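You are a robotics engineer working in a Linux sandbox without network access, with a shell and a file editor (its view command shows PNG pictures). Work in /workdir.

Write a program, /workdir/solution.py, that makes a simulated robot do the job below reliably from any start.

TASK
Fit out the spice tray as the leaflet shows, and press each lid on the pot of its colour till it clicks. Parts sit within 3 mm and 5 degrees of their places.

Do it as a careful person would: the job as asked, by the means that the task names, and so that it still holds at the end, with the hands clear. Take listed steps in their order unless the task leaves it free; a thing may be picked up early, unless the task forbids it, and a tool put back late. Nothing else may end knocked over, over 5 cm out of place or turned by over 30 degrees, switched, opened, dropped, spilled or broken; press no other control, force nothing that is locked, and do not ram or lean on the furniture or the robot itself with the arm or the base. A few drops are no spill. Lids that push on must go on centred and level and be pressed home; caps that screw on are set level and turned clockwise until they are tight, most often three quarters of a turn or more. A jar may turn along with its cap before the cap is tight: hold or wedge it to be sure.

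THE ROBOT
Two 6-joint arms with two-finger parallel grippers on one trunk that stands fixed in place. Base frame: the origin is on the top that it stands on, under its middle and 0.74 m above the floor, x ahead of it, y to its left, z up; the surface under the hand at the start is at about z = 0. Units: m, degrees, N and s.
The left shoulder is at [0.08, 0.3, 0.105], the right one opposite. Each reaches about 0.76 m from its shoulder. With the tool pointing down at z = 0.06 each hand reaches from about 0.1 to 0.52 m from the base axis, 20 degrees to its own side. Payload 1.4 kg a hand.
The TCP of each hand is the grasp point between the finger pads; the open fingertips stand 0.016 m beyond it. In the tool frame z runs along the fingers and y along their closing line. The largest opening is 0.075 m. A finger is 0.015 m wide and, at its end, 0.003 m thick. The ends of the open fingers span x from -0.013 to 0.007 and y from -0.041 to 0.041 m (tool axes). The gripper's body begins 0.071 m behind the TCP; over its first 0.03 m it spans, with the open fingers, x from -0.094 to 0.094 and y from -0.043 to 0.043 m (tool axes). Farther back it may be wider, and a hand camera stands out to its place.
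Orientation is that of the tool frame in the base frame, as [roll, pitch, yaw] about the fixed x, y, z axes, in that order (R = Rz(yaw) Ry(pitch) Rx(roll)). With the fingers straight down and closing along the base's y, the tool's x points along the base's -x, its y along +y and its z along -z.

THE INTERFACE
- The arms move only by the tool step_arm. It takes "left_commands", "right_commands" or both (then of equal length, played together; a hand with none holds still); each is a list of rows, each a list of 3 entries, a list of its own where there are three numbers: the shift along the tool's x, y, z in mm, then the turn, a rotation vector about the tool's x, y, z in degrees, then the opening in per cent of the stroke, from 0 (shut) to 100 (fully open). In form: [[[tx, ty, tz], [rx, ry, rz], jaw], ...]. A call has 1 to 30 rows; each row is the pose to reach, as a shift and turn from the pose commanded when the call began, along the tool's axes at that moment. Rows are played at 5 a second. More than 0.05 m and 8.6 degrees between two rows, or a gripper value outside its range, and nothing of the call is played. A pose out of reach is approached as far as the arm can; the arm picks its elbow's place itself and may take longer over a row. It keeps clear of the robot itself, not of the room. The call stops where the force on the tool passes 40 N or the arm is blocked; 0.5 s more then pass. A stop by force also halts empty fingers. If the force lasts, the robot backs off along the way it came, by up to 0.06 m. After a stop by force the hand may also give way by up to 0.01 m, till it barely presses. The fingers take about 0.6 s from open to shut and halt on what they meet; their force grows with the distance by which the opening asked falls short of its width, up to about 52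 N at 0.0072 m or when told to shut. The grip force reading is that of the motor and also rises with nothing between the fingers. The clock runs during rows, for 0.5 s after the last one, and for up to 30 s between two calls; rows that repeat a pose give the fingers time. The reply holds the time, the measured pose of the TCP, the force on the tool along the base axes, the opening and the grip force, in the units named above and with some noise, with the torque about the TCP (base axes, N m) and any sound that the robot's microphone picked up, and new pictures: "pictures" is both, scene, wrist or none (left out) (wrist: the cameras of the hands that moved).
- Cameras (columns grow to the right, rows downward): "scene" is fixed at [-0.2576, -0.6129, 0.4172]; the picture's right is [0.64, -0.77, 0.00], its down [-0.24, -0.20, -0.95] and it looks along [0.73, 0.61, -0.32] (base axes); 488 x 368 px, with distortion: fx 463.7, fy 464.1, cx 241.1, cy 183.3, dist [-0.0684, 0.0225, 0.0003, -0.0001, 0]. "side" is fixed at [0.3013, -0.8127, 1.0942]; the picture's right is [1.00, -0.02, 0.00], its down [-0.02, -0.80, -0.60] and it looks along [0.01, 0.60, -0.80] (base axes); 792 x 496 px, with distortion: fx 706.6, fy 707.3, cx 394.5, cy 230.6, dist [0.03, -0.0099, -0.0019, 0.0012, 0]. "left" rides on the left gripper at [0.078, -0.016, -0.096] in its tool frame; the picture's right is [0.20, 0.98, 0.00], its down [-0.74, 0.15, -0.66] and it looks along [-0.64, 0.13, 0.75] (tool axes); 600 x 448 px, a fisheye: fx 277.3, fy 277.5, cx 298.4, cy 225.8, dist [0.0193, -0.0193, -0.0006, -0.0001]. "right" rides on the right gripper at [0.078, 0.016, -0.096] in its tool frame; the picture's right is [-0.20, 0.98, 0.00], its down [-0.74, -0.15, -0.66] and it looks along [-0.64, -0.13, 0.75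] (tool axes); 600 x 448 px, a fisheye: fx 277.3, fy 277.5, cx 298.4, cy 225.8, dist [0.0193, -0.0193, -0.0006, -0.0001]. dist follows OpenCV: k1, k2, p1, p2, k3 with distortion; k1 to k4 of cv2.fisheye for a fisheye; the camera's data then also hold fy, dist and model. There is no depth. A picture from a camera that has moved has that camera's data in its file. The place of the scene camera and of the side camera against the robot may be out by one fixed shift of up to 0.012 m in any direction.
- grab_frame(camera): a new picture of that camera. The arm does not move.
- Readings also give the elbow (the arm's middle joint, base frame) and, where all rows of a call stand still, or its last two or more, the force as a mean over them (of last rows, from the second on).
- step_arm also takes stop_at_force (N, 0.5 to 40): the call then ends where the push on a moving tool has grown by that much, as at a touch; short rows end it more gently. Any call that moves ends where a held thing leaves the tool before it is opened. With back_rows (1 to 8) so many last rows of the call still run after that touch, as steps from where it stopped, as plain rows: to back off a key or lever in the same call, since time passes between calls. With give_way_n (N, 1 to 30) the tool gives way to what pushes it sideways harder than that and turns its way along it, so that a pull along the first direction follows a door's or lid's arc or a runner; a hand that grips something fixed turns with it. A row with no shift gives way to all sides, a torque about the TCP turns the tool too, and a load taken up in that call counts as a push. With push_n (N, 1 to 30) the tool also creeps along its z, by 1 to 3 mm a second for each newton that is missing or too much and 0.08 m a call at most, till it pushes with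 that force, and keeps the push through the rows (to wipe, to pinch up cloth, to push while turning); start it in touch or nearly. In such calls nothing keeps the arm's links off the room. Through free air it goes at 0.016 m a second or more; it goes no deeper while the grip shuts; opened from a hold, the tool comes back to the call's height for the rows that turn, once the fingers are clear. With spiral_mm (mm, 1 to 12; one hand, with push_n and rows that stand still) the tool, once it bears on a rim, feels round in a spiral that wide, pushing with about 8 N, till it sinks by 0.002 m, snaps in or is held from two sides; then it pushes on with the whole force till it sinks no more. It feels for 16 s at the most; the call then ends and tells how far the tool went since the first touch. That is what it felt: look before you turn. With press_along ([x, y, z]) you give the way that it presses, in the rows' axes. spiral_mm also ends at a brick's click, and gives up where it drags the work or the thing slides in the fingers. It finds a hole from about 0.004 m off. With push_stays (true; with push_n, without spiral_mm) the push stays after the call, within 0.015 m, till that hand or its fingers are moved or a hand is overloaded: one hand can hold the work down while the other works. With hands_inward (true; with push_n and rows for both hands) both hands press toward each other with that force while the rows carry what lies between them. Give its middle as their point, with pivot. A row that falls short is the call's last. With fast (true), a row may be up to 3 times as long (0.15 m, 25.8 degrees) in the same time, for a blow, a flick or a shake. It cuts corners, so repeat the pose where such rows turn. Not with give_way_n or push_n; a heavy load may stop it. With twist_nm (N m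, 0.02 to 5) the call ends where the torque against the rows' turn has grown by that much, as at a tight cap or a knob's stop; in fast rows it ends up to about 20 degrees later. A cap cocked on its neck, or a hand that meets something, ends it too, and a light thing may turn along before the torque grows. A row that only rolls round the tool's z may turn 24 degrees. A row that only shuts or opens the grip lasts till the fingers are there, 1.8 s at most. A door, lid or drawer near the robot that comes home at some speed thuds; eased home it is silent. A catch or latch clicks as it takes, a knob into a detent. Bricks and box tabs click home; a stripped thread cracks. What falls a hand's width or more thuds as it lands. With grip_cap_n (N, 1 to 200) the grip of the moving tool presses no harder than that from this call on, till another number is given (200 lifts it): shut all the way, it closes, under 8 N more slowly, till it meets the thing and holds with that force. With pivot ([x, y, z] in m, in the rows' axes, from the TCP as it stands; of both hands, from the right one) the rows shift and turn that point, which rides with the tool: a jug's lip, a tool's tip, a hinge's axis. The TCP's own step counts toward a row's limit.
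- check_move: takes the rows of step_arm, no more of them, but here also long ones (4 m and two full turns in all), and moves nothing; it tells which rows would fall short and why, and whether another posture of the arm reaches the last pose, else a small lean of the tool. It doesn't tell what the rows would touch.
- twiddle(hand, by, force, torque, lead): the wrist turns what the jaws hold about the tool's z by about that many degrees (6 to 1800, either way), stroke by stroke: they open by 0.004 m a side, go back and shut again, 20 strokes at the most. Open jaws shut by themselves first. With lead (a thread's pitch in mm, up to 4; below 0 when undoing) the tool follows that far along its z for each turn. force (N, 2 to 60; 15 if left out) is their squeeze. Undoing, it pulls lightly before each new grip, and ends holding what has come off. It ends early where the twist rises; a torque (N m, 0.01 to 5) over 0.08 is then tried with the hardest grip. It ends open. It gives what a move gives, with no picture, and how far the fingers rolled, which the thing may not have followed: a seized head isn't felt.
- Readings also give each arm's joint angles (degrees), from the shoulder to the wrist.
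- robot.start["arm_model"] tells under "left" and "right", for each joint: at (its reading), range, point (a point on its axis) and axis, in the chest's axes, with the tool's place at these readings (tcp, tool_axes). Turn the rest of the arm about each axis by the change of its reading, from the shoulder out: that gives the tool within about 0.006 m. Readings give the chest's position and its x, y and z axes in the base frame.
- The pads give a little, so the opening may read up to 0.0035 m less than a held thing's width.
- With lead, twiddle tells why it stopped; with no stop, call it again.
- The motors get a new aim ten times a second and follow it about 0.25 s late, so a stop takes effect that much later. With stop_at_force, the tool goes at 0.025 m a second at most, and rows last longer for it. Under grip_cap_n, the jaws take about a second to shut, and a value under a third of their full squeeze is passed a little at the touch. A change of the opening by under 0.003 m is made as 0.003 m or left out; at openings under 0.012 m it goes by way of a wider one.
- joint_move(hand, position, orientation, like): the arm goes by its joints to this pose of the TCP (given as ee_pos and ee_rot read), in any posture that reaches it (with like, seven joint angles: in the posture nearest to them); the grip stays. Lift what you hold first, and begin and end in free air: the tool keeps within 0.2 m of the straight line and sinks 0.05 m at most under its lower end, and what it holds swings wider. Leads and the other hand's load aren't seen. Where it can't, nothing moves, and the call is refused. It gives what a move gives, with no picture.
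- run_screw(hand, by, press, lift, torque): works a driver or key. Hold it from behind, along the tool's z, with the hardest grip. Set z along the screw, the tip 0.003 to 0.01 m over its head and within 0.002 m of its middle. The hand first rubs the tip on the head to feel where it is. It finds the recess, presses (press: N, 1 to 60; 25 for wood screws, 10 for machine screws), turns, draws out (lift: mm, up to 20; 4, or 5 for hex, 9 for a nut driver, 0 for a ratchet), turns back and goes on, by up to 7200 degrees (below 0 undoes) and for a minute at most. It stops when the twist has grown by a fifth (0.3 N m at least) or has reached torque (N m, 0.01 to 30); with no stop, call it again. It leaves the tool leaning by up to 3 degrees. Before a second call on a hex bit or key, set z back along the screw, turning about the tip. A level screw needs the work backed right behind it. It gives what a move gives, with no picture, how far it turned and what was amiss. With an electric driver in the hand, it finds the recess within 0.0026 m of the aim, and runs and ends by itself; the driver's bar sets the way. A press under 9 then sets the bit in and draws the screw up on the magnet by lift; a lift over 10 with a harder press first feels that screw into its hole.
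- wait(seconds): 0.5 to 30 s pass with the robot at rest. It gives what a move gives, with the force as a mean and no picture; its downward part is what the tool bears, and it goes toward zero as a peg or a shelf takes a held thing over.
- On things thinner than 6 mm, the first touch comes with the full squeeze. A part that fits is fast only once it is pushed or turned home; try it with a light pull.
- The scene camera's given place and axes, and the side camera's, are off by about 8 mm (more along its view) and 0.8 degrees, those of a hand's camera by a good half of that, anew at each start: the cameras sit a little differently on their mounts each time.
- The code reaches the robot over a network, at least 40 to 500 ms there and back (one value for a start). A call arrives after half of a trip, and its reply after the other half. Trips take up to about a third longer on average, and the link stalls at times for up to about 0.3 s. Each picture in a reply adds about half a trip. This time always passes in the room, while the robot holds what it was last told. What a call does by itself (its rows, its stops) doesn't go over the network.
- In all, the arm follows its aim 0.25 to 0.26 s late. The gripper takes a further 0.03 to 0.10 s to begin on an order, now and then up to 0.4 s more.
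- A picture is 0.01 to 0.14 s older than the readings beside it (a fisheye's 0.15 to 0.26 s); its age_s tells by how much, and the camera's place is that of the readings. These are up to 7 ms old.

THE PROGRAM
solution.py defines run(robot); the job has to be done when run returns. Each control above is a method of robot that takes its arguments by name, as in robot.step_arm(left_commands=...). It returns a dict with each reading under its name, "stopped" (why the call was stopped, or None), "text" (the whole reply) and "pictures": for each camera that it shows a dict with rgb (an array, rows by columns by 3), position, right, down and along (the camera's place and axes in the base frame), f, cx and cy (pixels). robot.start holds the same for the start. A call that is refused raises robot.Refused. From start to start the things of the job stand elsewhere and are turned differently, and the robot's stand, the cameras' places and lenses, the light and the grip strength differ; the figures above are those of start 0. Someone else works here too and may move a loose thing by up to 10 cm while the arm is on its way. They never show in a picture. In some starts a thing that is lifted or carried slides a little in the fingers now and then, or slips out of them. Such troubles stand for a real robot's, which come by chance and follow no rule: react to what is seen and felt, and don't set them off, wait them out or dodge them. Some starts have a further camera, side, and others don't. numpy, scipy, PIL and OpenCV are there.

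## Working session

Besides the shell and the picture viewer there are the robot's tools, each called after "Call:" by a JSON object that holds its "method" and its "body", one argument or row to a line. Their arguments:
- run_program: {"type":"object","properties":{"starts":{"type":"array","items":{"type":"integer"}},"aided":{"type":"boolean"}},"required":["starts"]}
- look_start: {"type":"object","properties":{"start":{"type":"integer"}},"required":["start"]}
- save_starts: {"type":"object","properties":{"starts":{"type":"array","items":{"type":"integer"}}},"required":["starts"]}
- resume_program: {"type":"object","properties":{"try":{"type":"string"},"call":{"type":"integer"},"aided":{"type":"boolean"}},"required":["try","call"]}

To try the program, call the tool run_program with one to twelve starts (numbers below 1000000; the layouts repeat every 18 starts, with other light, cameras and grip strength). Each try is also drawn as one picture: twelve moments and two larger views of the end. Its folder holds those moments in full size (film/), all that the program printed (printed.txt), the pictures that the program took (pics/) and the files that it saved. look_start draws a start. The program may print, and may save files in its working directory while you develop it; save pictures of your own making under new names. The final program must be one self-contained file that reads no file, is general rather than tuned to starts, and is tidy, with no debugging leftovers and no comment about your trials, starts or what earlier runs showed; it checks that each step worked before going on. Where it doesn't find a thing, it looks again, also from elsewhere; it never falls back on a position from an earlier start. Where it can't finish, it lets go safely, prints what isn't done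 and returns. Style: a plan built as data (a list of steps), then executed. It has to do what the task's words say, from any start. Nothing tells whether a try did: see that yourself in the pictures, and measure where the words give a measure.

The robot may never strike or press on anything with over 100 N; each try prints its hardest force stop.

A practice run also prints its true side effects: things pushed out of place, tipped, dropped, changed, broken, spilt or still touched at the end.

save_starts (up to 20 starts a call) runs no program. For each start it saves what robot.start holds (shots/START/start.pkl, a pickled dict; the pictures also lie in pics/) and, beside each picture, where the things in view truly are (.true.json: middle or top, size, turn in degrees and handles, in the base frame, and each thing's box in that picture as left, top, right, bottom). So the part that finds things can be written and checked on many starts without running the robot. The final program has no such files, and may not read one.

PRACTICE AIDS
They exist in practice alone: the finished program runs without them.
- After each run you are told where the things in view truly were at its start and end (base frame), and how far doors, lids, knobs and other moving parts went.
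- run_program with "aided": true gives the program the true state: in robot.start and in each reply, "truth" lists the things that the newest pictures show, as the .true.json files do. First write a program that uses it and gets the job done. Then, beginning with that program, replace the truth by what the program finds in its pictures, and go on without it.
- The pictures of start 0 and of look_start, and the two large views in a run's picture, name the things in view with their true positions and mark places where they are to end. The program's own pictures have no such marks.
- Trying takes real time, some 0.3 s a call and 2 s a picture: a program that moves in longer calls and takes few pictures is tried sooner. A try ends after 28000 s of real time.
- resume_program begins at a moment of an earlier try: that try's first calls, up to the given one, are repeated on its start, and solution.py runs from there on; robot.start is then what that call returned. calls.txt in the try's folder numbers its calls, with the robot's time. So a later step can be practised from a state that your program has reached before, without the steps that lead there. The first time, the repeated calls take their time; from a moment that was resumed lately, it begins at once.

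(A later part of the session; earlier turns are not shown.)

```bash
cd /workdir && cat src/g_planning.py src/h_bench.py
```

```text
# ---------------------------------------------------------------- planning grasps and ways

PINCH = np.array([-1, 0, 10]) * MM      # the point between the pads that is put on a thing
HOVER = 35 * MM
SLANT = 22 * MM                         # how much lower a divider's far end goes in than its near end

# The ways to hold each kind of thing: the width between the pads, the place along and up the
# thing (all mm), the largest tilt of the hand against it (degrees) and a cost.
HOLDS = {
    "pot": [(44, 0, 36.5, 20, 0), (44, 0, 38.5, 50, 0.5), (44, 0, 30, 180, 2)],
    "lid": [(14, 0, 17.5, 20, 0), (14, 0, 19.5, 40, 0.5), (44, 0, 7, 180, 6)],
    "long divider": [(4, -12, 20, 40, 0)],
    "short divider": [(4, -24, 21, 40, 0)]}


@dataclass
class Grasp:
    arm: Arm
    width: float            # of the thing between the pads
    hold: np.ndarray        # the tool's pose in the thing's frame
    pose: np.ndarray        # the thing's pose, turned so that the hold lies as planned
    direct: bool            # whether the thing can go straight to its place
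    cost: float


def gaps_to(things, points):
    """The least distance of each set of points from the things, up to 30 mm."""
    gaps = np.full(points.shape[:-1], 30 * MM)
    for thing in things:
        near = norm(points - thing.centre) < thing.radius + 30 * MM
        if near.any():
            local = carry(inverse(thing.pose), points[near])
            if thing.kind == "tray":
                distance = np.min([solid.distance(local) for solid in thing.solids], 0)
            else:
                distance = thing.distance(local)
            gaps[near] = np.minimum(gaps[near], distance)
    return np.minimum(gaps, points[..., 2]).min(-1)


def excess(value, limit, scale):
    return (np.maximum(value - limit, 0) / scale) ** 2


def reach_cost(arm, poses, way):
    """The cost of poses and of backing off from them by a shift; infinite out of reach."""
    margin = np.minimum(arm.margin(poses), arm.margin(shift(way) @ poses))
    cost = (excess(-margin, -12 * DEG, 6 * DEG) + (arm.chain.solve(poses)[..., 5] / 2) ** 2
            + (tilt_of(poses @ FINGERS_DOWN) / (45 * DEG)) ** 2)
    return np.where((margin > 3 * DEG) & (tilt_of(poses @ FINGERS_DOWN) < 62 * DEG), cost, np.inf)


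def room_cost(arm, poses, way, width, close, others):
    """The cost of crowding other things at poses and on the way back from them.

    The hand is meant to come close to some things; it only must not touch those.
    """
    points = arm.outline(poses, width)
    points = np.concatenate([points + share * way[..., None, :] for share in (0, 0.4, 1)], -2)
    gaps = gaps_to(others, points)
    beyond = 0
    for board in (thing for thing in others if thing.kind == "board"):
        outside = points[..., 1] * np.sign(board.centre[1]) - abs(board.centre[1]) - 0.245
        beyond += 10 * np.any((outside > 0) & (points[..., 2] < 0.1), -1)
    cost = excess(-gaps, -14 * MM, 6 * MM) + beyond
    return np.where((gaps > 2 * MM) & (gaps_to(close, points) > 1 * MM), cost, np.inf)


def best_poses(arm, poses, way, width, close, others, cost=0):
    """For each row of a table of tool poses: the cost of its best pose, and which that is."""
    way = way + 0 * origin(poses)
    cost = cost + reach_cost(arm, poses, way)
    total, rows = np.full(cost.shape, np.inf), np.arange(len(cost))[:, None]
    for batch in np.array_split(np.argsort(cost, 1), max(1, cost.shape[1] // 8), 1):
        due = np.zeros(cost.shape, bool)
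        due[rows, batch] = cost[rows, batch] < total.min(1, keepdims=True)
        if due.any():
            total[due] = cost[due] + room_cost(arm, poses[due], way[due], width, close, others)
    return total.min(1), total.argmin(1)


def spins(thing, count):
    """The turns about its own axis that leave a thing as it is."""
    count = count if thing.round else 2
    return turn(Z, np.arange(count) * 2 * np.pi / count)


def nearest_spin(thing, pose, like):
    """Of the poses that look like the given one, the one turned most like another."""
    options = pose @ spins(thing, 720)
    return options[np.argmax(options[:, :3, 0] @ like[:3, 0] + options[:, :3, 1] @ like[:3, 1])]


def open_width(width):
    """How far the fingers open to take a thing of a width, and how far to let it go."""
    return width + 16 * MM, max(width + 5 * MM, 16 * MM)


def best_puts(arm, thing, holds, width, goals, close, others):
    """For each hold: the cost of setting a thing down at the best of the goals, and that goal."""
    poses, costs = goals
    if not thing.round:
        slanted = poses @ shift(HOVER * Z) @ turn(Y, SLANT / thing.radius / 2)
        costs = costs + reach_cost(arm, slanted @ holds[:, None], 0 * Z)
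    cost, choice = best_poses(arm, poses @ holds[:, None], HOVER * Z, open_width(width)[1],
                              close, others, costs)
    return cost, poses[choice]


def best_grasp(arms, thing, goals, close, others, direct):
    """The best way to take a thing so that it can be set down at one of the goals, or None."""
    options, turned = [], thing.pose @ spins(thing, 36)
    for arm in arms:
        for width, x, z, limit, cost in HOLDS[thing.kind][:2 if direct else None]:
            tilts = np.arange(-limit, limit + 1, 10 if thing.round else 5) * DEG
            holds = shift([x * MM, 0, z * MM]) @ turn(Y, tilts) @ FINGERS_DOWN @ shift(-PINCH)
            poses = turned @ holds[:, None]
            costs, spin = best_poses(arm, poses, -HOVER * poses[..., :3, 2], open_width(width * MM)[0],
                                     [thing], close + others)
            costs += cost + direct * (tilts / (25 * DEG)) ** 2
            able = np.isfinite(costs)
            if able.any():
                costs[able] += best_puts(arm, thing, holds[able], width * MM, goals, close, others)[0]
                best = costs.argmin()
                options.append(Grasp(arm, width * MM, holds[best], turned[spin[best]], direct,
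                                     costs[best]))
    return min((grasp for grasp in options if grasp.cost < np.inf), key=lambda grasp: grasp.cost,
               default=None)


def resting_goals(arms, thing, others):
    """Poses in which a thing may be set aside on a free, flat spot, and their costs.

    Spots that both arms reach well come first.  A thing that cannot be stood up in one go
    is laid down so that the next grasp can do it.
    """
    boards = [other for other in others if other.kind == "board"]
    spots = np.stack(grid(np.arange(0.16, 0.42, 0.015), np.arange(-0.42, 0.42, 0.015), [0.0]), -1)
    patches = spots[:, None] + thing.radius * 1.2 * np.r_[Tube.circle(1, 0.4), [0 * Z]]
    on_board = np.array([gaps_to(boards, patch[:, None] + 10 * MM * Z) < 0 for patch in patches])
    levels = BOARD_TOP * on_board.all(1)
    room = gaps_to([other for other in others if other.kind != "board"],
                   patches + (levels[:, None, None] + 25 * MM) * Z)
    radii = np.array([norm(spots - arm.chain.base) for arm in arms])
    costs = (excess(radii.max(0), 0.3, 0.15) + excess(-radii.min(0), -0.25, 0.05)
             + excess(-room, -25 * MM, 10 * MM))
    costs[(on_board.any(1) != on_board.all(1)) | (room < 4 * MM)] = np.inf
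    poses, prices = [], []
    for _ in range(4):
        best = costs.argmin()
        for tilt, price in RELEASES[thing.kind]:
            for sign in {1, 1 - 2 * (tilt > 0)}:
                turns = turn(Z, np.arange(18) * 20 * DEG) @ turn(Y, sign * tilt * DEG)
                options = thing.rested(shift(spots[best]) @ turns @ shift(-thing.middle), levels[best])
                homeward = unit(arms[radii[:, best].argmin()].chain.base - spots[best])
                poses.append(options)
                prices.append(costs[best] + price + (tilt >= 90) * 8 * (1 - options[:, :3, 2] @ homeward))
        costs[norm(spots - spots[best]) < 0.07] = np.inf
    return np.concatenate(poses), np.concatenate(prices)


# The tilts (degrees) at which each kind of thing may be let go, and their costs.
RELEASES = {"pot": [(0, 0), (12, 1), (24, 4), (90, 25)],
            "lid": [(0, 0), (15, 0.7), (30, 2.5), (45, 6), (60, 12)],
            "long divider": [(0, 0)], "short divider": [(0, 0)]}
SAFE_HEIGHT = 80 * MM


def route_to(arm, pose, opening, others):
    """A way to a pose on which the shoulder lifts the hand and its load over everything."""
    joints = np.linspace(arm.joints + arm.offsets, arm.chain.solve(pose), 21)
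    if norm(origin(pose) - origin(arm.pose)) < 20 * MM and np.ptp(joints, axis=0).max() < 15 * DEG:
        return np.array([arm.pose, pose])
    lifts = np.arange(0, 42, 3) * DEG
    raised = joints[:, None] - lifts[:, None] * np.eye(6)[1]
    poses = arm.chain.forward(raised)
    points = arm.outline(poses, max(opening, arm.width))
    if arm.load:
        points = np.concatenate([points, carry(poses @ arm.grip, arm.load.corners)], -2)
    slack = np.minimum(gaps_to(others, points) - 15 * MM, points[..., 2].min(-1) - SAFE_HEIGHT)
    slack[arm.chain.margin(raised - arm.offsets) < np.minimum(
        arm.chain.margin(joints - arm.offsets), 2 * DEG)[:, None] - 1e-6] = -1
    lift = lifts[np.minimum(slack, 0).argmax(1)]
    lift = np.max(lift - 1.5 * DEG * abs(np.arange(21) - np.arange(21)[:, None]), 1)
    joints = np.r_[joints[:1], joints - lift[:, None] * np.eye(6)[1], joints[-1:]]
    return arm.chain.forward(joints)


# ---------------------------------------------------------------- knowing where things are

# Stances of an arm (bearing, radius, height, lean, roll): out of the way, and to look round.
PARKING = (25, 0.22, 0.2, 20)
OUTLOOKS = ((25, 0.22, 0.17, 10, -95), (-5, 0.17, 0.17, 8), (0, 0.29, 0.2, 15),
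            (-45, 0.25, 0.19, 12))
# Ways to look at a spot from three sides (lean, roll, distance).
GAZES = ((15, 60, 0.26), (35, 0, 0.22), (15, -60, 0.26))
WIDE_SPANS = (30, 20, 10, 6, 4, 3, 2, 2)
PLAUSIBLE = 0.3
# Ways in which a held part may have slid (along the tool's x and z, in mm) and turned (degrees).
SLIPS = ((0, 0, 0), (0, 6, 0), (0, 0, 12), (0, 0, -12), (7, 3, 0), (-7, 3, 0), (0, 3, 25), (0, 3, -25))


class Bench:
    """The arms, and what is known of the things before them."""

    def __init__(self, robot, parts):
        self.robot, self.tray, self.parts = robot, make_tray(), parts
        self.arms = [Arm(robot, side) for side in ("left", "right")]
        self.fixtures = [make_post(0 * Z, 600)] + [make_post(arm.chain.base, 140) for arm in self.arms]

    def known(self, *excepted):
        return [thing for thing in self.fixtures + [self.tray] + self.parts
                if thing.pose is not None and thing not in excepted]

    def contents(self, *excepted):
        """The tray and the parts in it."""
        return [thing for thing in self.known(*excepted) if thing is self.tray or thing.placed]

    def nearest_arm(self, spot):
        return min(self.arms, key=lambda arm: norm(spot - arm.chain.base))

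    def park(self, arm):
        pose = arm.stance(*PARKING)
        if arm.error_to(pose) > 40 * MM:
            arm.follow(route_to(arm, pose, arm.opening, self.known(arm.load)))

    def travel(self, arm, pose, opening=None, look=True):
        """Bring an arm to a pose over the top of everything, with the other one parked."""
        for other in self.arms:
            if other is not arm:
                self.park(other)
        route = route_to(arm, pose, max(opening or 0, arm.width), self.known(arm.load))
        return arm.follow(route, opening, look)

    def look_round(self, arm):
        return [self.travel(arm, arm.stance(*outlook), 0) for outlook in OUTLOOKS]

    def look_at(self, arm, spot, gazes=GAZES):
        views, leans = [], np.arange(-30, 60, 3)
        for lean, roll, distance in gazes:
            poses = arm.gazes(spot, leans, roll, distance)
            clear = gaps_to(self.known(arm.load), arm.outline(poses, 0)) > 20 * MM
            usable = clear & (arm.margin(poses) > 4 * DEG)
            if usable.any():
                views.append(self.travel(arm, poses[usable][abs(leans - lean)[usable].argmin()], 0))
        return views

    def sight_tray(self, arm):
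        """Look round and at the tray; return the views and the sightings of the tray in them."""
        views = self.look_round(arm)
        guess, merit = search(views[-1:], self.tray, self.fixtures)
        if merit < PLAUSIBLE:
            guess, merit = search(views, self.tray, self.fixtures)
        if guess is None:
            raise Setback("the tray is not in sight")
        guess = nearest_spin(self.tray, guess, turn(Z, -45 * DEG))
        views += self.look_at(arm, origin(guess) + TRAY_TOP / 2 * Z)
        fits = [(view, *fit([view], self.tray, guess, (15, 15, 10, 2, 2, 3), (), WIDE_SPANS))
                for view in views[-4:]]
        sightings = [(view, inverse(view.pose) @ pose) for view, pose, support in fits if support > 0.5]
        if len(sightings) < 2:
            raise Setback("the tray is not clearly seen")
        return views, sightings

    def survey(self):
        """Calibrate the cameras and the arms, and find everything."""
        for arm in self.arms:
            calibrate_camera(arm, self.robot.start["pictures"][arm.side])
        views, sightings = (left + right for left, right in zip(*map(self.sight_tray, self.arms[::-1])))
        self.tray.pose = calibrate_joints(self.arms, sightings)
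        self.fixtures.append(find_leaflet(views))
        self.take_stock(views)
        self.fixtures += [find_board([view for view in views if view.arm is arm], depth, self.known())
                          for arm, depth in zip(self.arms, (280, 200))]

    def take_stock(self, views):
        """Find anew all parts that are not yet in their places."""
        loose = [part for part in self.parts if not part.placed]
        for part in loose:
            part.pose = None
        for part in sorted(loose, key=lambda part: (part.colour == "black", not part.round)):
            part.pose, part.merit = search(views, part, self.known(part))
            note("stock", part, views[0], part.pose, part.merit)

    def find(self, part):
        """Look for a part round where it was last seen, and failing that everywhere."""
        for _ in range(2):
            views = []
            if part.pose is not None:
                spot = part.centre * [1, 1, 0] + 25 * MM * Z
                views = self.look_at(self.nearest_arm(spot), spot)
            if views:
                pose, merit = search(views, part, self.known(part))
                note("find", part, views[0], pose, merit)
                if merit > PLAUSIBLE:
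                    part.pose, part.merit = pose, max(merit, SURE)
                    return
            self.take_stock(views + [view for arm in self.arms for view in self.look_round(arm)])
        raise Setback(f"the {part.name} is not in sight")

    def confirm(self, thing, view):
        """Refine a resting thing's pose in a close view; tell whether it is still there."""
        others = self.known(thing)
        tilting = 1 if abs(np.sin(2 * tilt_of(thing.pose))) < 0.15 else 5
        pose, support = fit([view], thing, thing.pose, (5, 5, 2, tilting, tilting, 4), others,
                            (14, 10, 6, 4, 3, 2, 2))
        merit = merit_of([view], [view.masks[False]], thing, pose, others)
        note("confirm", thing, view, pose, support, merit)
        if merit > PLAUSIBLE:
            thing.pose, thing.merit = pose, merit
        return merit > PLAUSIBLE

    def confirm_tray(self, view):
        """Refine the tray's pose, and with it those of the parts in it."""
        if view.arm.load:
            view.arm.load.pose = view.tool @ view.arm.grip
        level = shift(origin(self.tray.pose) * [1, 1, 0]) @ turn(Z, heading(self.tray.pose[:3, 0]))
        pose, support = fit([view], self.tray, level, (5, 5, 2, 0.6, 0.6, 2), self.known(self.tray),
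                            (14, 10, 6, 4, 3, 2, 2))
        note("tray", self.tray, view, pose, support)
        if support > 0.45:
            motion = pose @ inverse(self.tray.pose)
            for thing in self.contents():
                thing.pose = motion @ thing.pose
        return support > 0.45

    def confirm_placed(self, part, view):
        """Refine where a pot or a lid stands in the tray, at the height that it has there."""
        pose, support = fit([view], part, part.pose, (2, 2, 0.1, 0.1, 0.1, 0.1), self.known(part),
                            (8, 6, 4, 3, 2, 2), self.tray.pose)
        note("placed", part, view, pose, support)
        if support > 0.4:
            part.pose = pose
        return support > 0.4

    def confirm_load(self, view):
        """Refine how the held part lies between the pads, where it may have slid or turned."""
        arm, part = view.arm, view.arm.load
        if not arm.holds():
            return False
        fits = []
        for x, z, pitch in SLIPS:
            slip = shift([x * MM, 0, z * MM]) @ turn(Y, pitch * DEG, PINCH)
            fits.append(fit([view], part, view.tool @ slip @ between_pads(part, arm.grip),
                            (3, 0.15, 3, 0.1, 5, 0.1), self.contents(part), (10, 6, 4, 3, 2, 2), view.tool))
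            if fits[-1][1] > 0.6:
                break
        pose, support = max(fits, key=lambda result: result[1])
        note("load", part, view, pose, support, len(fits))
        if support > 0.35:
            arm.grip, part.pose = inverse(view.tool) @ pose, pose
        return support > 0.35


def between_pads(part, grip):
    """A part's pose in the tool's frame, centred and squared as the flat pads hold it."""
    up = unit(grip[:3, 2] * [1, 0, 1])
    across = Y * np.sign(grip[1, 1]) if not part.round else unit(grip[:3, 1] - up * dot(up, grip[:3, 1]))
    axes = np.stack([np.cross(across, up), across, up], -1)
    middle = origin(grip @ shift(part.middle)) * [1, 0, 1]
    return frame(axes, middle) @ shift(-part.middle)


def note(*details):
    pass
```

```bash
cd /workdir && cat src/i_skills.py src/j_plan.py dev/devtail.py dev/off.py build.py
```

```text
# ---------------------------------------------------------------- moving parts

DIRECT_COST = 12        # the cost above which a part is first stood up on a free spot


def lift(arm, height=HOVER, opening=None):
    """Raise the hand straight up, or else back it off along its fingers; return the view."""
    pose = shift(height * Z) @ arm.pose
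    if arm.margin(pose) < 0:
        pose = arm.pose @ shift(-height * Z)
    return arm.go(pose, opening=opening, look=True)


def approach(bench, grasp):
    """Bring the open hand to just short of a grasp; return the view from there."""
    return bench.travel(grasp.arm, grasp.pose @ grasp.hold @ shift(-HOVER * Z), open_width(grasp.width)[0])


def grip(bench, part, grasp, view):
    """Go on to shut the fingers on a part, steering by the camera."""
    arm, pose = grasp.arm, grasp.pose
    for height in (15 * MM, 0):
        if not bench.confirm(part, view):
            part.merit = 0
            raise Setback(f"the {part.name} is not where it was")
        pose = nearest_spin(part, part.pose, pose)
        if height:
            view = arm.go(pose @ grasp.hold @ shift(-height * Z), look=True)
    arm.settle(pose @ grasp.hold, 1.5 * MM, PINCH)
    arm.load, arm.grip, arm.span = part, between_pads(part, inverse(arm.pose) @ pose), grasp.width
    part.merit = 0
    arm.squeeze(0)
    LOG("grasp miss", md(to_step(arm.grip @ grasp.hold)), "width", arm.width, arm.read("grip_force"))
    if not arm.holds():
        release(arm)
        raise Setback(f"the fingers missed the {part.name}")


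def take(bench, part, grasp):
    """Pick a part up; return the arm that holds it."""
    grip(bench, part, grasp, approach(bench, grasp))
    if not bench.confirm_load(lift(grasp.arm)):
        raise Setback(f"the {part.name} is not in the hand")
    return grasp.arm


def release(arm):
    arm.squeeze(max(open_width(arm.span)[1], arm.width + 5 * MM))
    arm.load.pose = arm.pose @ arm.grip
    arm.load = None


def surroundings(bench, part):
    """The things that the hand has to come close to in the tray, and all the others."""
    close = [bench.tray] + [other for other in bench.parts if other.placed and not other.round]
    return close, bench.known(part, *close)


def goals_of(bench, step):
    poses = bench.tray.pose @ step.place @ spins(step.part, 36)
    return poses, np.zeros(len(poses))


def set_aside(bench, arm):
    """Put the held part down on a free spot, as nearly upright as the hold allows."""
    part, others = arm.load, bench.known(arm.load)
    goals = resting_goals(bench.arms, part, others)
    (cost,), (goal,) = best_puts(arm, part, inverse(arm.grip)[None], arm.span, goals, [], others)
    LOG("aside", cost, origin(goal) / MM, tilt_of(goal) / DEG)
    if cost == np.inf:
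        raise Setback(f"there is no way to put the {part.name} down")
    if not bench.confirm_load(bench.travel(arm, shift(HOVER * Z) @ goal @ inverse(arm.grip))) and not arm.holds():
        raise Setback(f"the {part.name} has slipped")
    arm.go(goal @ inverse(arm.grip), pace=0.3)
    arm.go(arm.loaded(arm.target, -1.5 * Z, part.centre), gain=0, pace=0.3)
    release(arm)
    arm.go(arm.pose @ shift(-HOVER * Z), opening=STROKE)


def fetch(bench, step):
    """Get a part into a hand that can bring it to its place; stand it elsewhere first if need be."""
    part = step.part
    for _ in range(4):
        if part.merit < SURE:
            bench.find(part)
        close, others = surroundings(bench, part)
        grasp = best_grasp(bench.arms, part, goals_of(bench, step), close, others, True)
        LOG("plan", part.name, grasp and (grasp.arm.side, round(grasp.cost, 1)))
        if grasp and grasp.cost < DIRECT_COST:
            return take(bench, part, grasp)
        goals = resting_goals(bench.arms, part, close + others)
        detour = best_grasp(bench.arms, part, goals, [], close + others, False)
        LOG("detour", part.name, detour and (detour.arm.side, round(detour.cost, 1), detour.width))
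        if not detour:
            break
        set_aside(bench, take(bench, part, detour))
    part.merit = 0
    raise Setback(f"the {part.name} cannot be grasped")


def bring(bench, step):
    """Hold a part over its place; return the arm and the place, turned as suits the hold."""
    arm = next((arm for arm in bench.arms if arm.load is step.part), None) or fetch(bench, step)
    (cost,), (goal,) = best_puts(arm, step.part, inverse(arm.grip)[None], arm.span,
                                 goals_of(bench, step), *surroundings(bench, step.part))
    LOG("put", cost)
    if cost == np.inf:
        set_aside(bench, arm)
        raise Setback(f"the {step.part.name} is not held as it has to be")
    place = inverse(bench.tray.pose) @ goal
    measure(bench, bench.travel(arm, shift((HOVER + 5 * MM) * Z) @ goal @ inverse(arm.grip)), place)
    return arm, place


def measure(bench, view, place):
    """The pose of the held part against its place, from one view of both."""
    if not bench.confirm_load(view):
        raise Setback(f"the {view.arm.load.name} has slipped")
    if not bench.confirm_tray(view):
        bench.tray.merit = 0
        raise Setback("the tray is not where it was")
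    miss = inverse(bench.tray.pose @ place) @ view.arm.load.pose
    LOG("measure", md(to_step(miss)), "F", view.arm.read("contact_force"))
    return miss


def over(bench, arm, place, height):
    """The tool's pose that has the held part at a height over its place."""
    return bench.tray.pose @ place @ shift(height * Z) @ inverse(arm.grip)


def steer(bench, arm, place, height):
    """Move the held part to a height over its place; return the view from there."""
    view = arm.go(over(bench, arm, place, height), look=True, pace=0.3)
    measure(bench, view, place)
    return view


def align(bench, arm, place, height, tolerance):
    """Hold the part still at a height over its place, as the camera shows it."""
    for _ in range(4):
        arm.settle(over(bench, arm, place, height), 0.7 * tolerance, origin(arm.grip))
        miss = origin(measure(bench, arm.look(), place)) - height * Z
        if norm(miss * [1, 1, 0.5]) < tolerance:
            break


def press(arm, pose, force, pace=0.2):
    """Push the held part straight down with a force; the pose is the tool's where it comes to bear."""
    arm.go(arm.loaded(pose, -force * Z, origin(pose @ shift(PINCH))), gain=0, pace=pace)
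    LOG("press", force, arm.read("contact_force"), "snap" in arm.reply["text"], md(to_step(inverse(pose) @ arm.pose)))


def leave(bench, arm, place):
    """Let the held part go at its place, and return the view from above it."""
    part = arm.load
    release(arm)
    view = lift(arm)
    part.pose = bench.tray.pose @ place
    return view


# ---------------------------------------------------------------- dividers

CREEP = 0.03
RIM = TRAY_TOP - TRAY_FLOOR
SWEEPS = (10, 10, 16, 16, 22, 22)       # how far the soft arm is drawn aside to feel for a groove, in mm


def slot(bench, step):
    """Slide a divider's far end into its groove, swing the near end into its own, push it down."""
    part = step.part
    arm, place = bring(bench, step)
    half = part.corners[:, 0].max()
    ends = np.array([-half * X, half * X])

    def slanted(ahead, far, near, sway=0.0, swing=0.0):
        """The tool's pose with the lower corners so far over the rim (all in mm)."""
        corner = shift(half * X + RIM * Z + np.array([ahead, sway, far]) * MM)
        angles = np.arcsin(np.array([-swing, near - far]) * MM / (2 * half))
        return (bench.tray.pose @ place @ corner @ turn(Z, angles[0]) @ turn(Y, angles[1])
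                @ shift(-half * X) @ inverse(arm.grip))

    def move(*poses, gain=0.0, pace=CREEP):
        """Move, and return how far the near and the far corner are from their grooves' mouths (mm)."""
        miss = measure(bench, arm.go(*poses, look=True, gain=gain, pace=pace), place)
        near, far = (carry(miss, ends) - ends - RIM * Z) / MM
        far[0] -= far[2] * miss[0, 2]
        LOG("CORNERS near", near, "far", far)
        return near, far

    move(slanted(-10, 4, 26), slanted(-10, -7, 15), gain=1, pace=0.3)
    near, far = move(slanted(2, -7, 15), gain=0.7, pace=2 * CREEP)
    sweeps = list(SWEEPS)
    while far[0] < -2.5 or far[2] > -2:
        if not sweeps:
            raise Setback(f"the far end of the {part.name} does not find its groove")
        near, far = move(slanted(2, -7, 15, -np.sign(far[1]) * sweeps.pop(0)), slanted(2, -7, 15))
    near, far = move(slanted(5, -7, 3), pace=0.3)
    near, far = move(slanted(4, -8, -7), pace=2 * CREEP)
    sweeps = list(SWEEPS)
    while near[2] > -3:
        if not sweeps or abs(near[1]) > 12:
            raise Setback(f"the near end of the {part.name} does not find its groove")
        near, far = move(slanted(4, -8, -7, 0, -np.sign(near[1]) * sweeps.pop(0)), slanted(4, -8, -7))
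    arm.go(slanted(0, -14, -14), gain=0, pace=0.1)
    for force in (7, 11, 15):
        home = over(bench, arm, place, 0)
        press(arm, home, force, 0.1)
        bench.confirm_tray(arm.look())
        LOG("DEPTH", (inverse(bench.tray.pose @ place) @ arm.load.pose)[2, 3] / MM)
        if (inverse(bench.tray.pose @ place) @ arm.load.pose)[2, 3] < 2 * MM:
            break
        arm.go(*shift(8 * MM * Tube.circle(1, 1)) @ arm.target, arm.target, gain=0, pace=0.2)
    press(arm, home, 0, 0.5)
    view = leave(bench, arm, place)
    bench.confirm_tray(view)
    part.pose, support = fit([view], part, bench.tray.pose @ place, (0.3, 0.3, 5, 0.3, 3, 0.2), bench.known(part),
                             (14, 10, 6, 4, 3, 2, 2), part.pose)
    note("seated", part, view, part.pose, support)
    proud = carry(inverse(bench.tray.pose @ place) @ part.pose, ends)[:, 2].max()
    LOG("SEATED", proud / MM, support)
    if support < 0.4 or proud > 3 * MM:
        raise Setback(f"the {part.name} is not fully down")
    part.pose, part.placed = bench.tray.pose @ place, True


# ---------------------------------------------------------------- pots and lids

def miss_of(bench, part, view, place):
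    """How far a pot or a lid that stands in the tray is from its place, in the tray's axes."""
    if not bench.confirm_tray(view):
        raise Setback("the tray is not where it was")
    part.pose = bench.tray.pose @ beside(bench, part, place)
    if not bench.confirm_placed(part, view):
        raise Setback(f"the {part.name} is not seen in its cell")
    miss = origin(beside(bench, part, place) - place)
    LOG("MISS", part.name, miss / MM, view.arm.read("contact_force"))
    return miss


def beside(bench, part, place):
    """A place in the tray, shifted level to where a part is."""
    return shift(origin(inverse(bench.tray.pose) @ part.pose - place) * [1, 1, 0]) @ place


def centre(bench, arm, place, home):
    """Let the held pot bear on the floor, and shift it till it stands in the middle of its cell."""
    part = arm.load
    for _ in range(5):
        press(arm, home, 2)
        view = arm.look()
        if norm(miss_of(bench, part, view, place)) < 1.3 * MM:
            break
        arm.grip = inverse(view.tool) @ part.pose
        arm.settle(over(bench, arm, place, 2 * MM), 0.8 * MM, origin(arm.grip), gain=0)
        home = shift(-2 * MM * Z) @ arm.target


def stand(bench, step):
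    """Lower a pot into the middle of its cell."""
    pot = step.part
    arm, place = bring(bench, step)
    for height in (RIM + 3 * MM, 12 * MM):
        steer(bench, arm, place, height)
    arm.settle(over(bench, arm, place, 2 * MM), 1 * MM, origin(arm.grip))
    centre(bench, arm, place, shift(-2 * MM * Z) @ arm.target)
    miss_of(bench, pot, leave(bench, arm, place), place)
    pot.placed = True


def cap(bench, step):
    """Set a lid on its pot and press it till it clicks."""
    lid, pot = step.part, step.base
    arm, place = bring(bench, step)
    floor = shift((PLUG_DEPTH - POT_HEIGHT) * Z) @ place
    seat = shift(miss_of(bench, pot, steer(bench, arm, place, 28 * MM), floor)) @ place
    steer(bench, arm, seat, 16 * MM)
    align(bench, arm, seat, PLUG_DEPTH + 3 * MM, 1.2 * MM)
    home = shift(-(PLUG_DEPTH + 3 * MM) * Z) @ arm.target
    press(arm, home, 2, 0.1)
    if measure(bench, arm.look(), seat)[2, 3] > 0.75 * PLUG_DEPTH:
        raise Setback(f"the {lid.name} has not gone into its pot")
    for force in (21, 28, 35):
        press(arm, home, force)
        if "snap" in arm.reply["text"]:
            break
    else:
        raise Setback(f"the {lid.name} has not clicked")
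    centre(bench, arm, place, home)
    leave(bench, arm, place)
    lid.placed, pot.pose = True, bench.tray.pose @ floor


def trim(bench, step):
    """See that a capped pot stands in the middle of its cell, and shift it there if it does not."""
    lid = step.part
    grasp = best_grasp(bench.arms, lid, goals_of(bench, step), *surroundings(bench, lid), True)
    if not grasp:
        raise Setback(f"the {lid.name} cannot be reached")
    arm, view = grasp.arm, approach(bench, grasp)
    place = nearest_spin(lid, step.place, inverse(bench.tray.pose) @ grasp.pose)
    for _ in range(3):
        if norm(miss_of(bench, lid, view, place)) < 1.9 * MM:
            return
        grip(bench, lid, grasp, view)
        centre(bench, arm, place, arm.target)
        view = leave(bench, arm, place)
    raise Setback(f"the {step.base.name} is not in the middle of its cell")


# ---------------------------------------------------------------- setbacks

def recover(bench):
    """Get the hands up and clear, and note a part that has left them as lost."""
    for arm in bench.arms:
        if arm.load and arm.width < 1.5 * MM:
            arm.load.pose, arm.load = arm.pose @ arm.grip, None
        if origin(arm.pose)[2] < 0.1:
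            view = lift(arm)
            if arm.load and not bench.confirm_load(view):
                set_aside(bench, arm)


# ---------------------------------------------------------------- the job

TRIES = 6


@dataclass
class Step:
    skill: callable
    part: Thing
    place: np.ndarray       # the part's pose in the tray's frame
    base: Thing = None      # the pot that a lid goes on


def make_plan():
    """The steps of the leaflet, in its order."""
    plan = [Step(slot, make_divider("long divider"), shift(TRAY_FLOOR * Z))]
    plan += [Step(slot, make_divider("short divider"),
                  shift([x * CELL_PITCH, 0, TRAY_FLOOR]) @ turn(Z, 90 * DEG)) for x in (0.5, -0.5)]
    pots = [Step(stand, make_pot(colour), shift([x * CELL_PITCH, y * CELL_PITCH, TRAY_FLOOR]))
            for colour, y, x in zip(COLOURS, *grid((0.5, -0.5), (1, 0, -1)))]
    lids = [Step(cap, make_lid(pot.part.colour), pot.place @ shift((POT_HEIGHT - PLUG_DEPTH) * Z), pot.part)
            for pot in pots]
    return plan + pots + lids + [replace(lid, skill=trim) for lid in lids]


def persist(bench, action, *arguments):
    """Do an action; after a setback, recover and do it again."""
    for attempt in range(TRIES):
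        try:
            if attempt:
                recover(bench)
            return action(*arguments)
        except (Setback, bench.robot.Refused) as setback:
            print(f"setback: {setback}")
            LOG("SETBACK", setback)
    raise Setback("the tries are used up")


def run(robot):
    plan = make_plan()
    bench = Bench(robot, list(dict.fromkeys(step.part for step in plan)))
    try:
        persist(bench, bench.survey)
        for step in plan:
            MARK(bench, plan, step)
            persist(bench, step.skill, bench, step)
    except Setback:
        print("not done:", ", ".join(part.name for part in bench.parts if not part.placed))
    for arm in bench.arms:
        bench.park(arm)


# ======== development only ========
import pickle as _pickle, time as _time, os as _os, types as _types, glob as _glob
np.set_printoptions(precision=2, suppress=True, linewidth=200)
class _Proxy:
    def __init__(s, robot):
        s._r = robot; s.start = robot.start; s.Refused = robot.Refused; s.n = 0
        s.f = open('log.pk', 'wb'); _pickle.dump(('start', {}, robot.start), s.f)
        s.last = robot.start; DEV['robot'] = s
    def __getattr__(s, name):
        def call(**kw):
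            r = getattr(s._r, name)(**kw); s.n += 1; s.last = r
            _pickle.dump((name, kw, r), s.f); s.f.flush()
            if r.get('truth'): TRUTH.update({(t['name'] if t['name'] != 'short divider' else t['name'] + str(i)): t for i, t in enumerate(r['truth'])})
            return r
        return call
TRUTH = {}; DEV = {}
class _P(_pickle.Pickler):
    def persistent_id(s, o):
        if isinstance(o, _Proxy): return ('robot',)
        if isinstance(o, (type, _types.FunctionType)) and globals().get(o.__name__) is o: return ('g', o.__name__)
        if isinstance(o, View): return ('none',)
        if isinstance(o, dict) and 'pictures' in o and 'clock' in o and o['pictures']: return ('v', {k: v for k, v in o.items() if k != 'pictures'})
class _U(_pickle.Unpickler):
    def persistent_load(s, p): return DEV.get('robot') if p[0] == 'robot' else globals()[p[1]] if p[0] == 'g' else p[1] if p[0] == 'v' else None
def checkpoint(tag, state):
    n = DEV['robot'].n
    with open('ck_%s_%d.pk' % (tag, n), 'wb') as f: _P(f).dump((n, state))
    LOG('checkpoint', tag)
def restore(run, tag):
    f = sorted(_glob.glob('/workdir/runs/%s*/ck_%s_*.pk' % (run, tag)))[0]
    n, state = _U(open(f, 'rb')).load()
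    if DEV.get('robot'): DEV['robot'].n = n
    b = state[0]
    for t in b.parts + [b.tray]:
        new = make_tray() if t.kind == 'tray' else make_pot(t.colour) if t.kind == 'pot' else make_lid(t.colour) if t.kind == 'lid' else make_divider(t.kind)
        for k, v in new.__dict__.items():
            if k not in ('pose', 'merit', 'placed') or k not in t.__dict__: setattr(t, k, v)
    for t in b.fixtures:
        for so in t.solids: so.blunt = False
    return state
def md(s): return np.r_[s[:3] / MM, s[3:] / DEG]
def LOG(*a):
    r = DEV['robot']
    with open('dev.txt', 'a') as f: print('[%d t%.0f]' % (r.n, r.last.get('clock', 0)), *a, file=f)
def overlay(v, items, scale=2, box=None, g=.75):
    a = (255 * (np.clip(v.image, 0, 255) / 255) ** g).astype(np.uint8); x0, y0, x1, y1 = box or (0, 0, 600, 448)
    x0 = max(0, x0); y0 = max(0, y0)
    a = cv2.resize(a[y0:y1, x0:x1], None, fx=scale, fy=scale, interpolation=cv2.INTER_CUBIC)
    for th, pose, oth in items:
        p, _, _ = visible_edges(v, th, pose, oth)
        for u in v.project(carry(inverse(v.pose) @ pose, p)) if len(p) else ():
            c = (int(round((u[0] - x0 + .5) * scale - .5)), int(round((u[1] - y0 + .5) * scale - .5))); cv2.circle(a, c, 1 if scale > 2 else 0, (0, 255, 255), -1)
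    return a
def note(what, thing, view, pose, *scores):
    if 'robot' not in DEV: return
    if what in ('stock', 'find'):
        LOG(what, thing.name, None if pose is None else (origin(pose @ shift(thing.middle)) / MM).round(0), None if pose is None else 'tilt %.0f' % (tilt_of(pose) / DEG), np.array(scores)); return
    before = view.tool @ view.arm.grip if what == 'load' else thing.pose
    anchor = frame(view.tool[:3, :3] if what == 'load' else np.eye(3), origin(before @ shift(thing.middle)))
    LOG(what, thing.name, view.arm.side[0], 'moved', md(to_step(inverse(anchor) @ pose @ inverse(before) @ anchor)).round(1), 'z %.1f tilt %.1f' % (pose[2, 3] / MM, tilt_of(pose) / DEG), np.array(scores))
    with open('fits.pk', 'ab') as f: _pickle.dump((DEV['robot'].n, what, thing.name, view.arm.side, view.pose, view.tool, before, pose, scores), f)
def MARK(bench, plan, step):
    if 'robot' in DEV: checkpoint('s%d' % [s is step for s in plan].index(True), (bench, plan))
def carry_on(robot, run, k, stop=99):
    robot = _Proxy(robot); bench, plan = restore(run, 's%d' % k); new = make_plan()
    for a in bench.arms: a.span = getattr(a, 'span', 0)
    for step in plan[k:stop]:
        MARK(bench, plan, step); persist(bench, step.skill, bench, step)
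    for arm in bench.arms: bench.park(arm)
_run = run
def run(robot): _run(_Proxy(robot))
"""offline helpers"""
import sys,os; sys.path[:0]=['/workdir','/workdir/dev']; os.chdir('/workdir')
import build; _t='/tmp/sol%d.py'%os.getpid(); open(_t,'w').write(build.source()); os.replace(_t,'/tmp/sol.py'); sys.path.insert(0,'/tmp')
from sol import *
import sol
from tools import *
np.set_printoptions(precision=2,suppress=True,linewidth=180)
class Fake:
    def __init__(s,start): s.start=start
def setup(run,cal=True):
    L=plog(run); rb=Fake(L[0][2]); arms={h:Arm(rb,h) for h in ('left','right')}
    for h,a in arms.items():
        if cal and not calibrate_camera(a,rb.start['pictures'][h]): print('finger fit failed',run,h)
    return L,arms
def view_at(L,arms,i,h=None):
    r=L[i][2]; h=h or [k for k in r['pictures'] if k in arms][0]; arms[h].reply=r; return View(arms[h],r['pictures'][h])
def all_views(L,arms): return [view_at(L,arms,i,h) for i in range(1,len(L)) for h in arms if h in (L[i][2].get('pictures') or {})]
def make(t):
    n=t['name'].split()
    if n[-1]=='tray': th=make_tray()
    elif n[-1]=='divider': th=make_divider(t['name'])
    elif n[-1]=='pot': th=make_pot(n[0])
    elif n[-1]=='lid': th=make_lid(n[0])
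    else: return None
    th.pose=shift(t['centre'])@turn(Z,t['yaw']*DEG)@shift(-th.middle); th.t=t; return th
def overlay(v,items,scale=2,box=None,g=.75):
    a=(255*(np.clip(v.image,0,255)/255)**g).astype(np.uint8); x0,y0,x1,y1=box or (0,0,600,448)
    x0=max(0,x0);y0=max(0,y0)
    a=cv2.resize(a[y0:y1,x0:x1],None,fx=scale,fy=scale,interpolation=cv2.INTER_CUBIC)
    for th,pose in items:
        p,_,_=visible_edges(v,th,pose,[])
        for u in v.project(carry(inverse(v.pose)@pose,p)):
            c=(int(round((u[0]-x0+.5)*scale-.5)),int(round((u[1]-y0+.5)*scale-.5))); cv2.circle(a,c,1 if scale>2 else 0,(0,255,255),-1)
    return a
def around(v,th,pose,r=60):
    u=v.project(origin(inverse(v.pose)@pose@shift(th.middle))); u=np.clip(u,[r,r],[600-r,448-r]).astype(int); return (u[0]-r,u[1]-r,u[0]+r,u[1]+r)
def mmdeg(s): return np.r_[s[:3]/MM,s[3:]/DEG]
RUNS=['007_start%d'%s for s in (20,21,22,23,24,26,30,31,32,33,34,35)]
_g=sol.__dict__; exec(open('/workdir/dev/devtail.py').read(),_g)
restore=_g['restore']; md=_g['md']; overlay2=_g['overlay']
def fits(run):
    f=open(glob.glob(f'/workdir/runs/{run}*/fits.pk')[0],'rb'); L=[]
    while True:
        try: L.append(pickle.load(f))
        except Exception: return L
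def thing_named(n):
    w=n.split(); return make_tray() if n=='tray' else make_divider(n) if w[-1]=='divider' else make_pot(w[0]) if w[-1]=='pot' else make_lid(w[0])
def show_fits(run,calls,scale=2,box=None,cols=2,base=0,out='pics/m.png'):
    """overlay of the logged fits at these calls"""
    L=plog(run); F=fits(run); ims=[]
    ck=sorted(glob.glob(f'/workdir/runs/{run}*/ck_*'))
    bench=_g['_U'](open(ck[0],'rb')).load()[1][0]
    for n in calls:
        fs=[f for f in F if f[0]==n]; r=L[n-base][2]; side=[k for k in r['pictures'] if k in('left','right')][0]
        arm=[a for a in bench.arms if a.side==side][0]; arm.reply=r; arm.load=None; v=View(arm,r['pictures'][side]); items=[]
        for f in fs:
            th=thing_named(f[2]); th.pose=v.pose@inverse(f[4])@f[7]
            if f[1]=='load': arm.load=th
            items.append(th)
        im=overlay2(v,[(t,t.pose,[o for o in items if o is not t]) for t in items],scale,box)
        cv2.putText(im,str(n),(5,18),0,.6,(255,255,0),2); ims.append(im)
    mosaic(ims,cols,out)
def logged(run,base,sel=None):
    """(view, thing at logged pose in view's world, what, n) of logged fits"""
    L=plog(run); ck=sorted(glob.glob(f'/workdir/runs/{run}*/ck_*')); bench=_g['_U'](open(ck[0],'rb')).load()[1][0]; last=None
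    for f in fits(run):
        if sel and not sel(f): continue
        if last!=f[0]:
            i=f[0]-base; r=L[i][2]; arm=[a for a in bench.arms if a.side==f[3]][0]; arm.reply=r if 'clock' in r and f[3]+'_ee_pos' in r else L[i-1][2]; v=View(arm,r['pictures'][f[3]]); last=f[0]
        th=thing_named(f[2]); th.pose=v.pose@inverse(f[4])@f[7]; arm.load=th if f[1]=='load' else None
        yield v,th,f[1],f[0]
import sys,glob
def source(): return ''.join(open(f).read() for f in sorted(glob.glob('/workdir/src/*.py'))).rstrip()+'\n'
if __name__=='__main__':
    s=source(); open('/workdir/dev/sol.py','w').write(s)
    if len(sys.argv)>1:
        s+=open('/workdir/dev/devtail.py').read()+open(sys.argv[1]).read()
    open('/workdir/solution.py','w').write(s); print(s.count('\n'),'lines')
```

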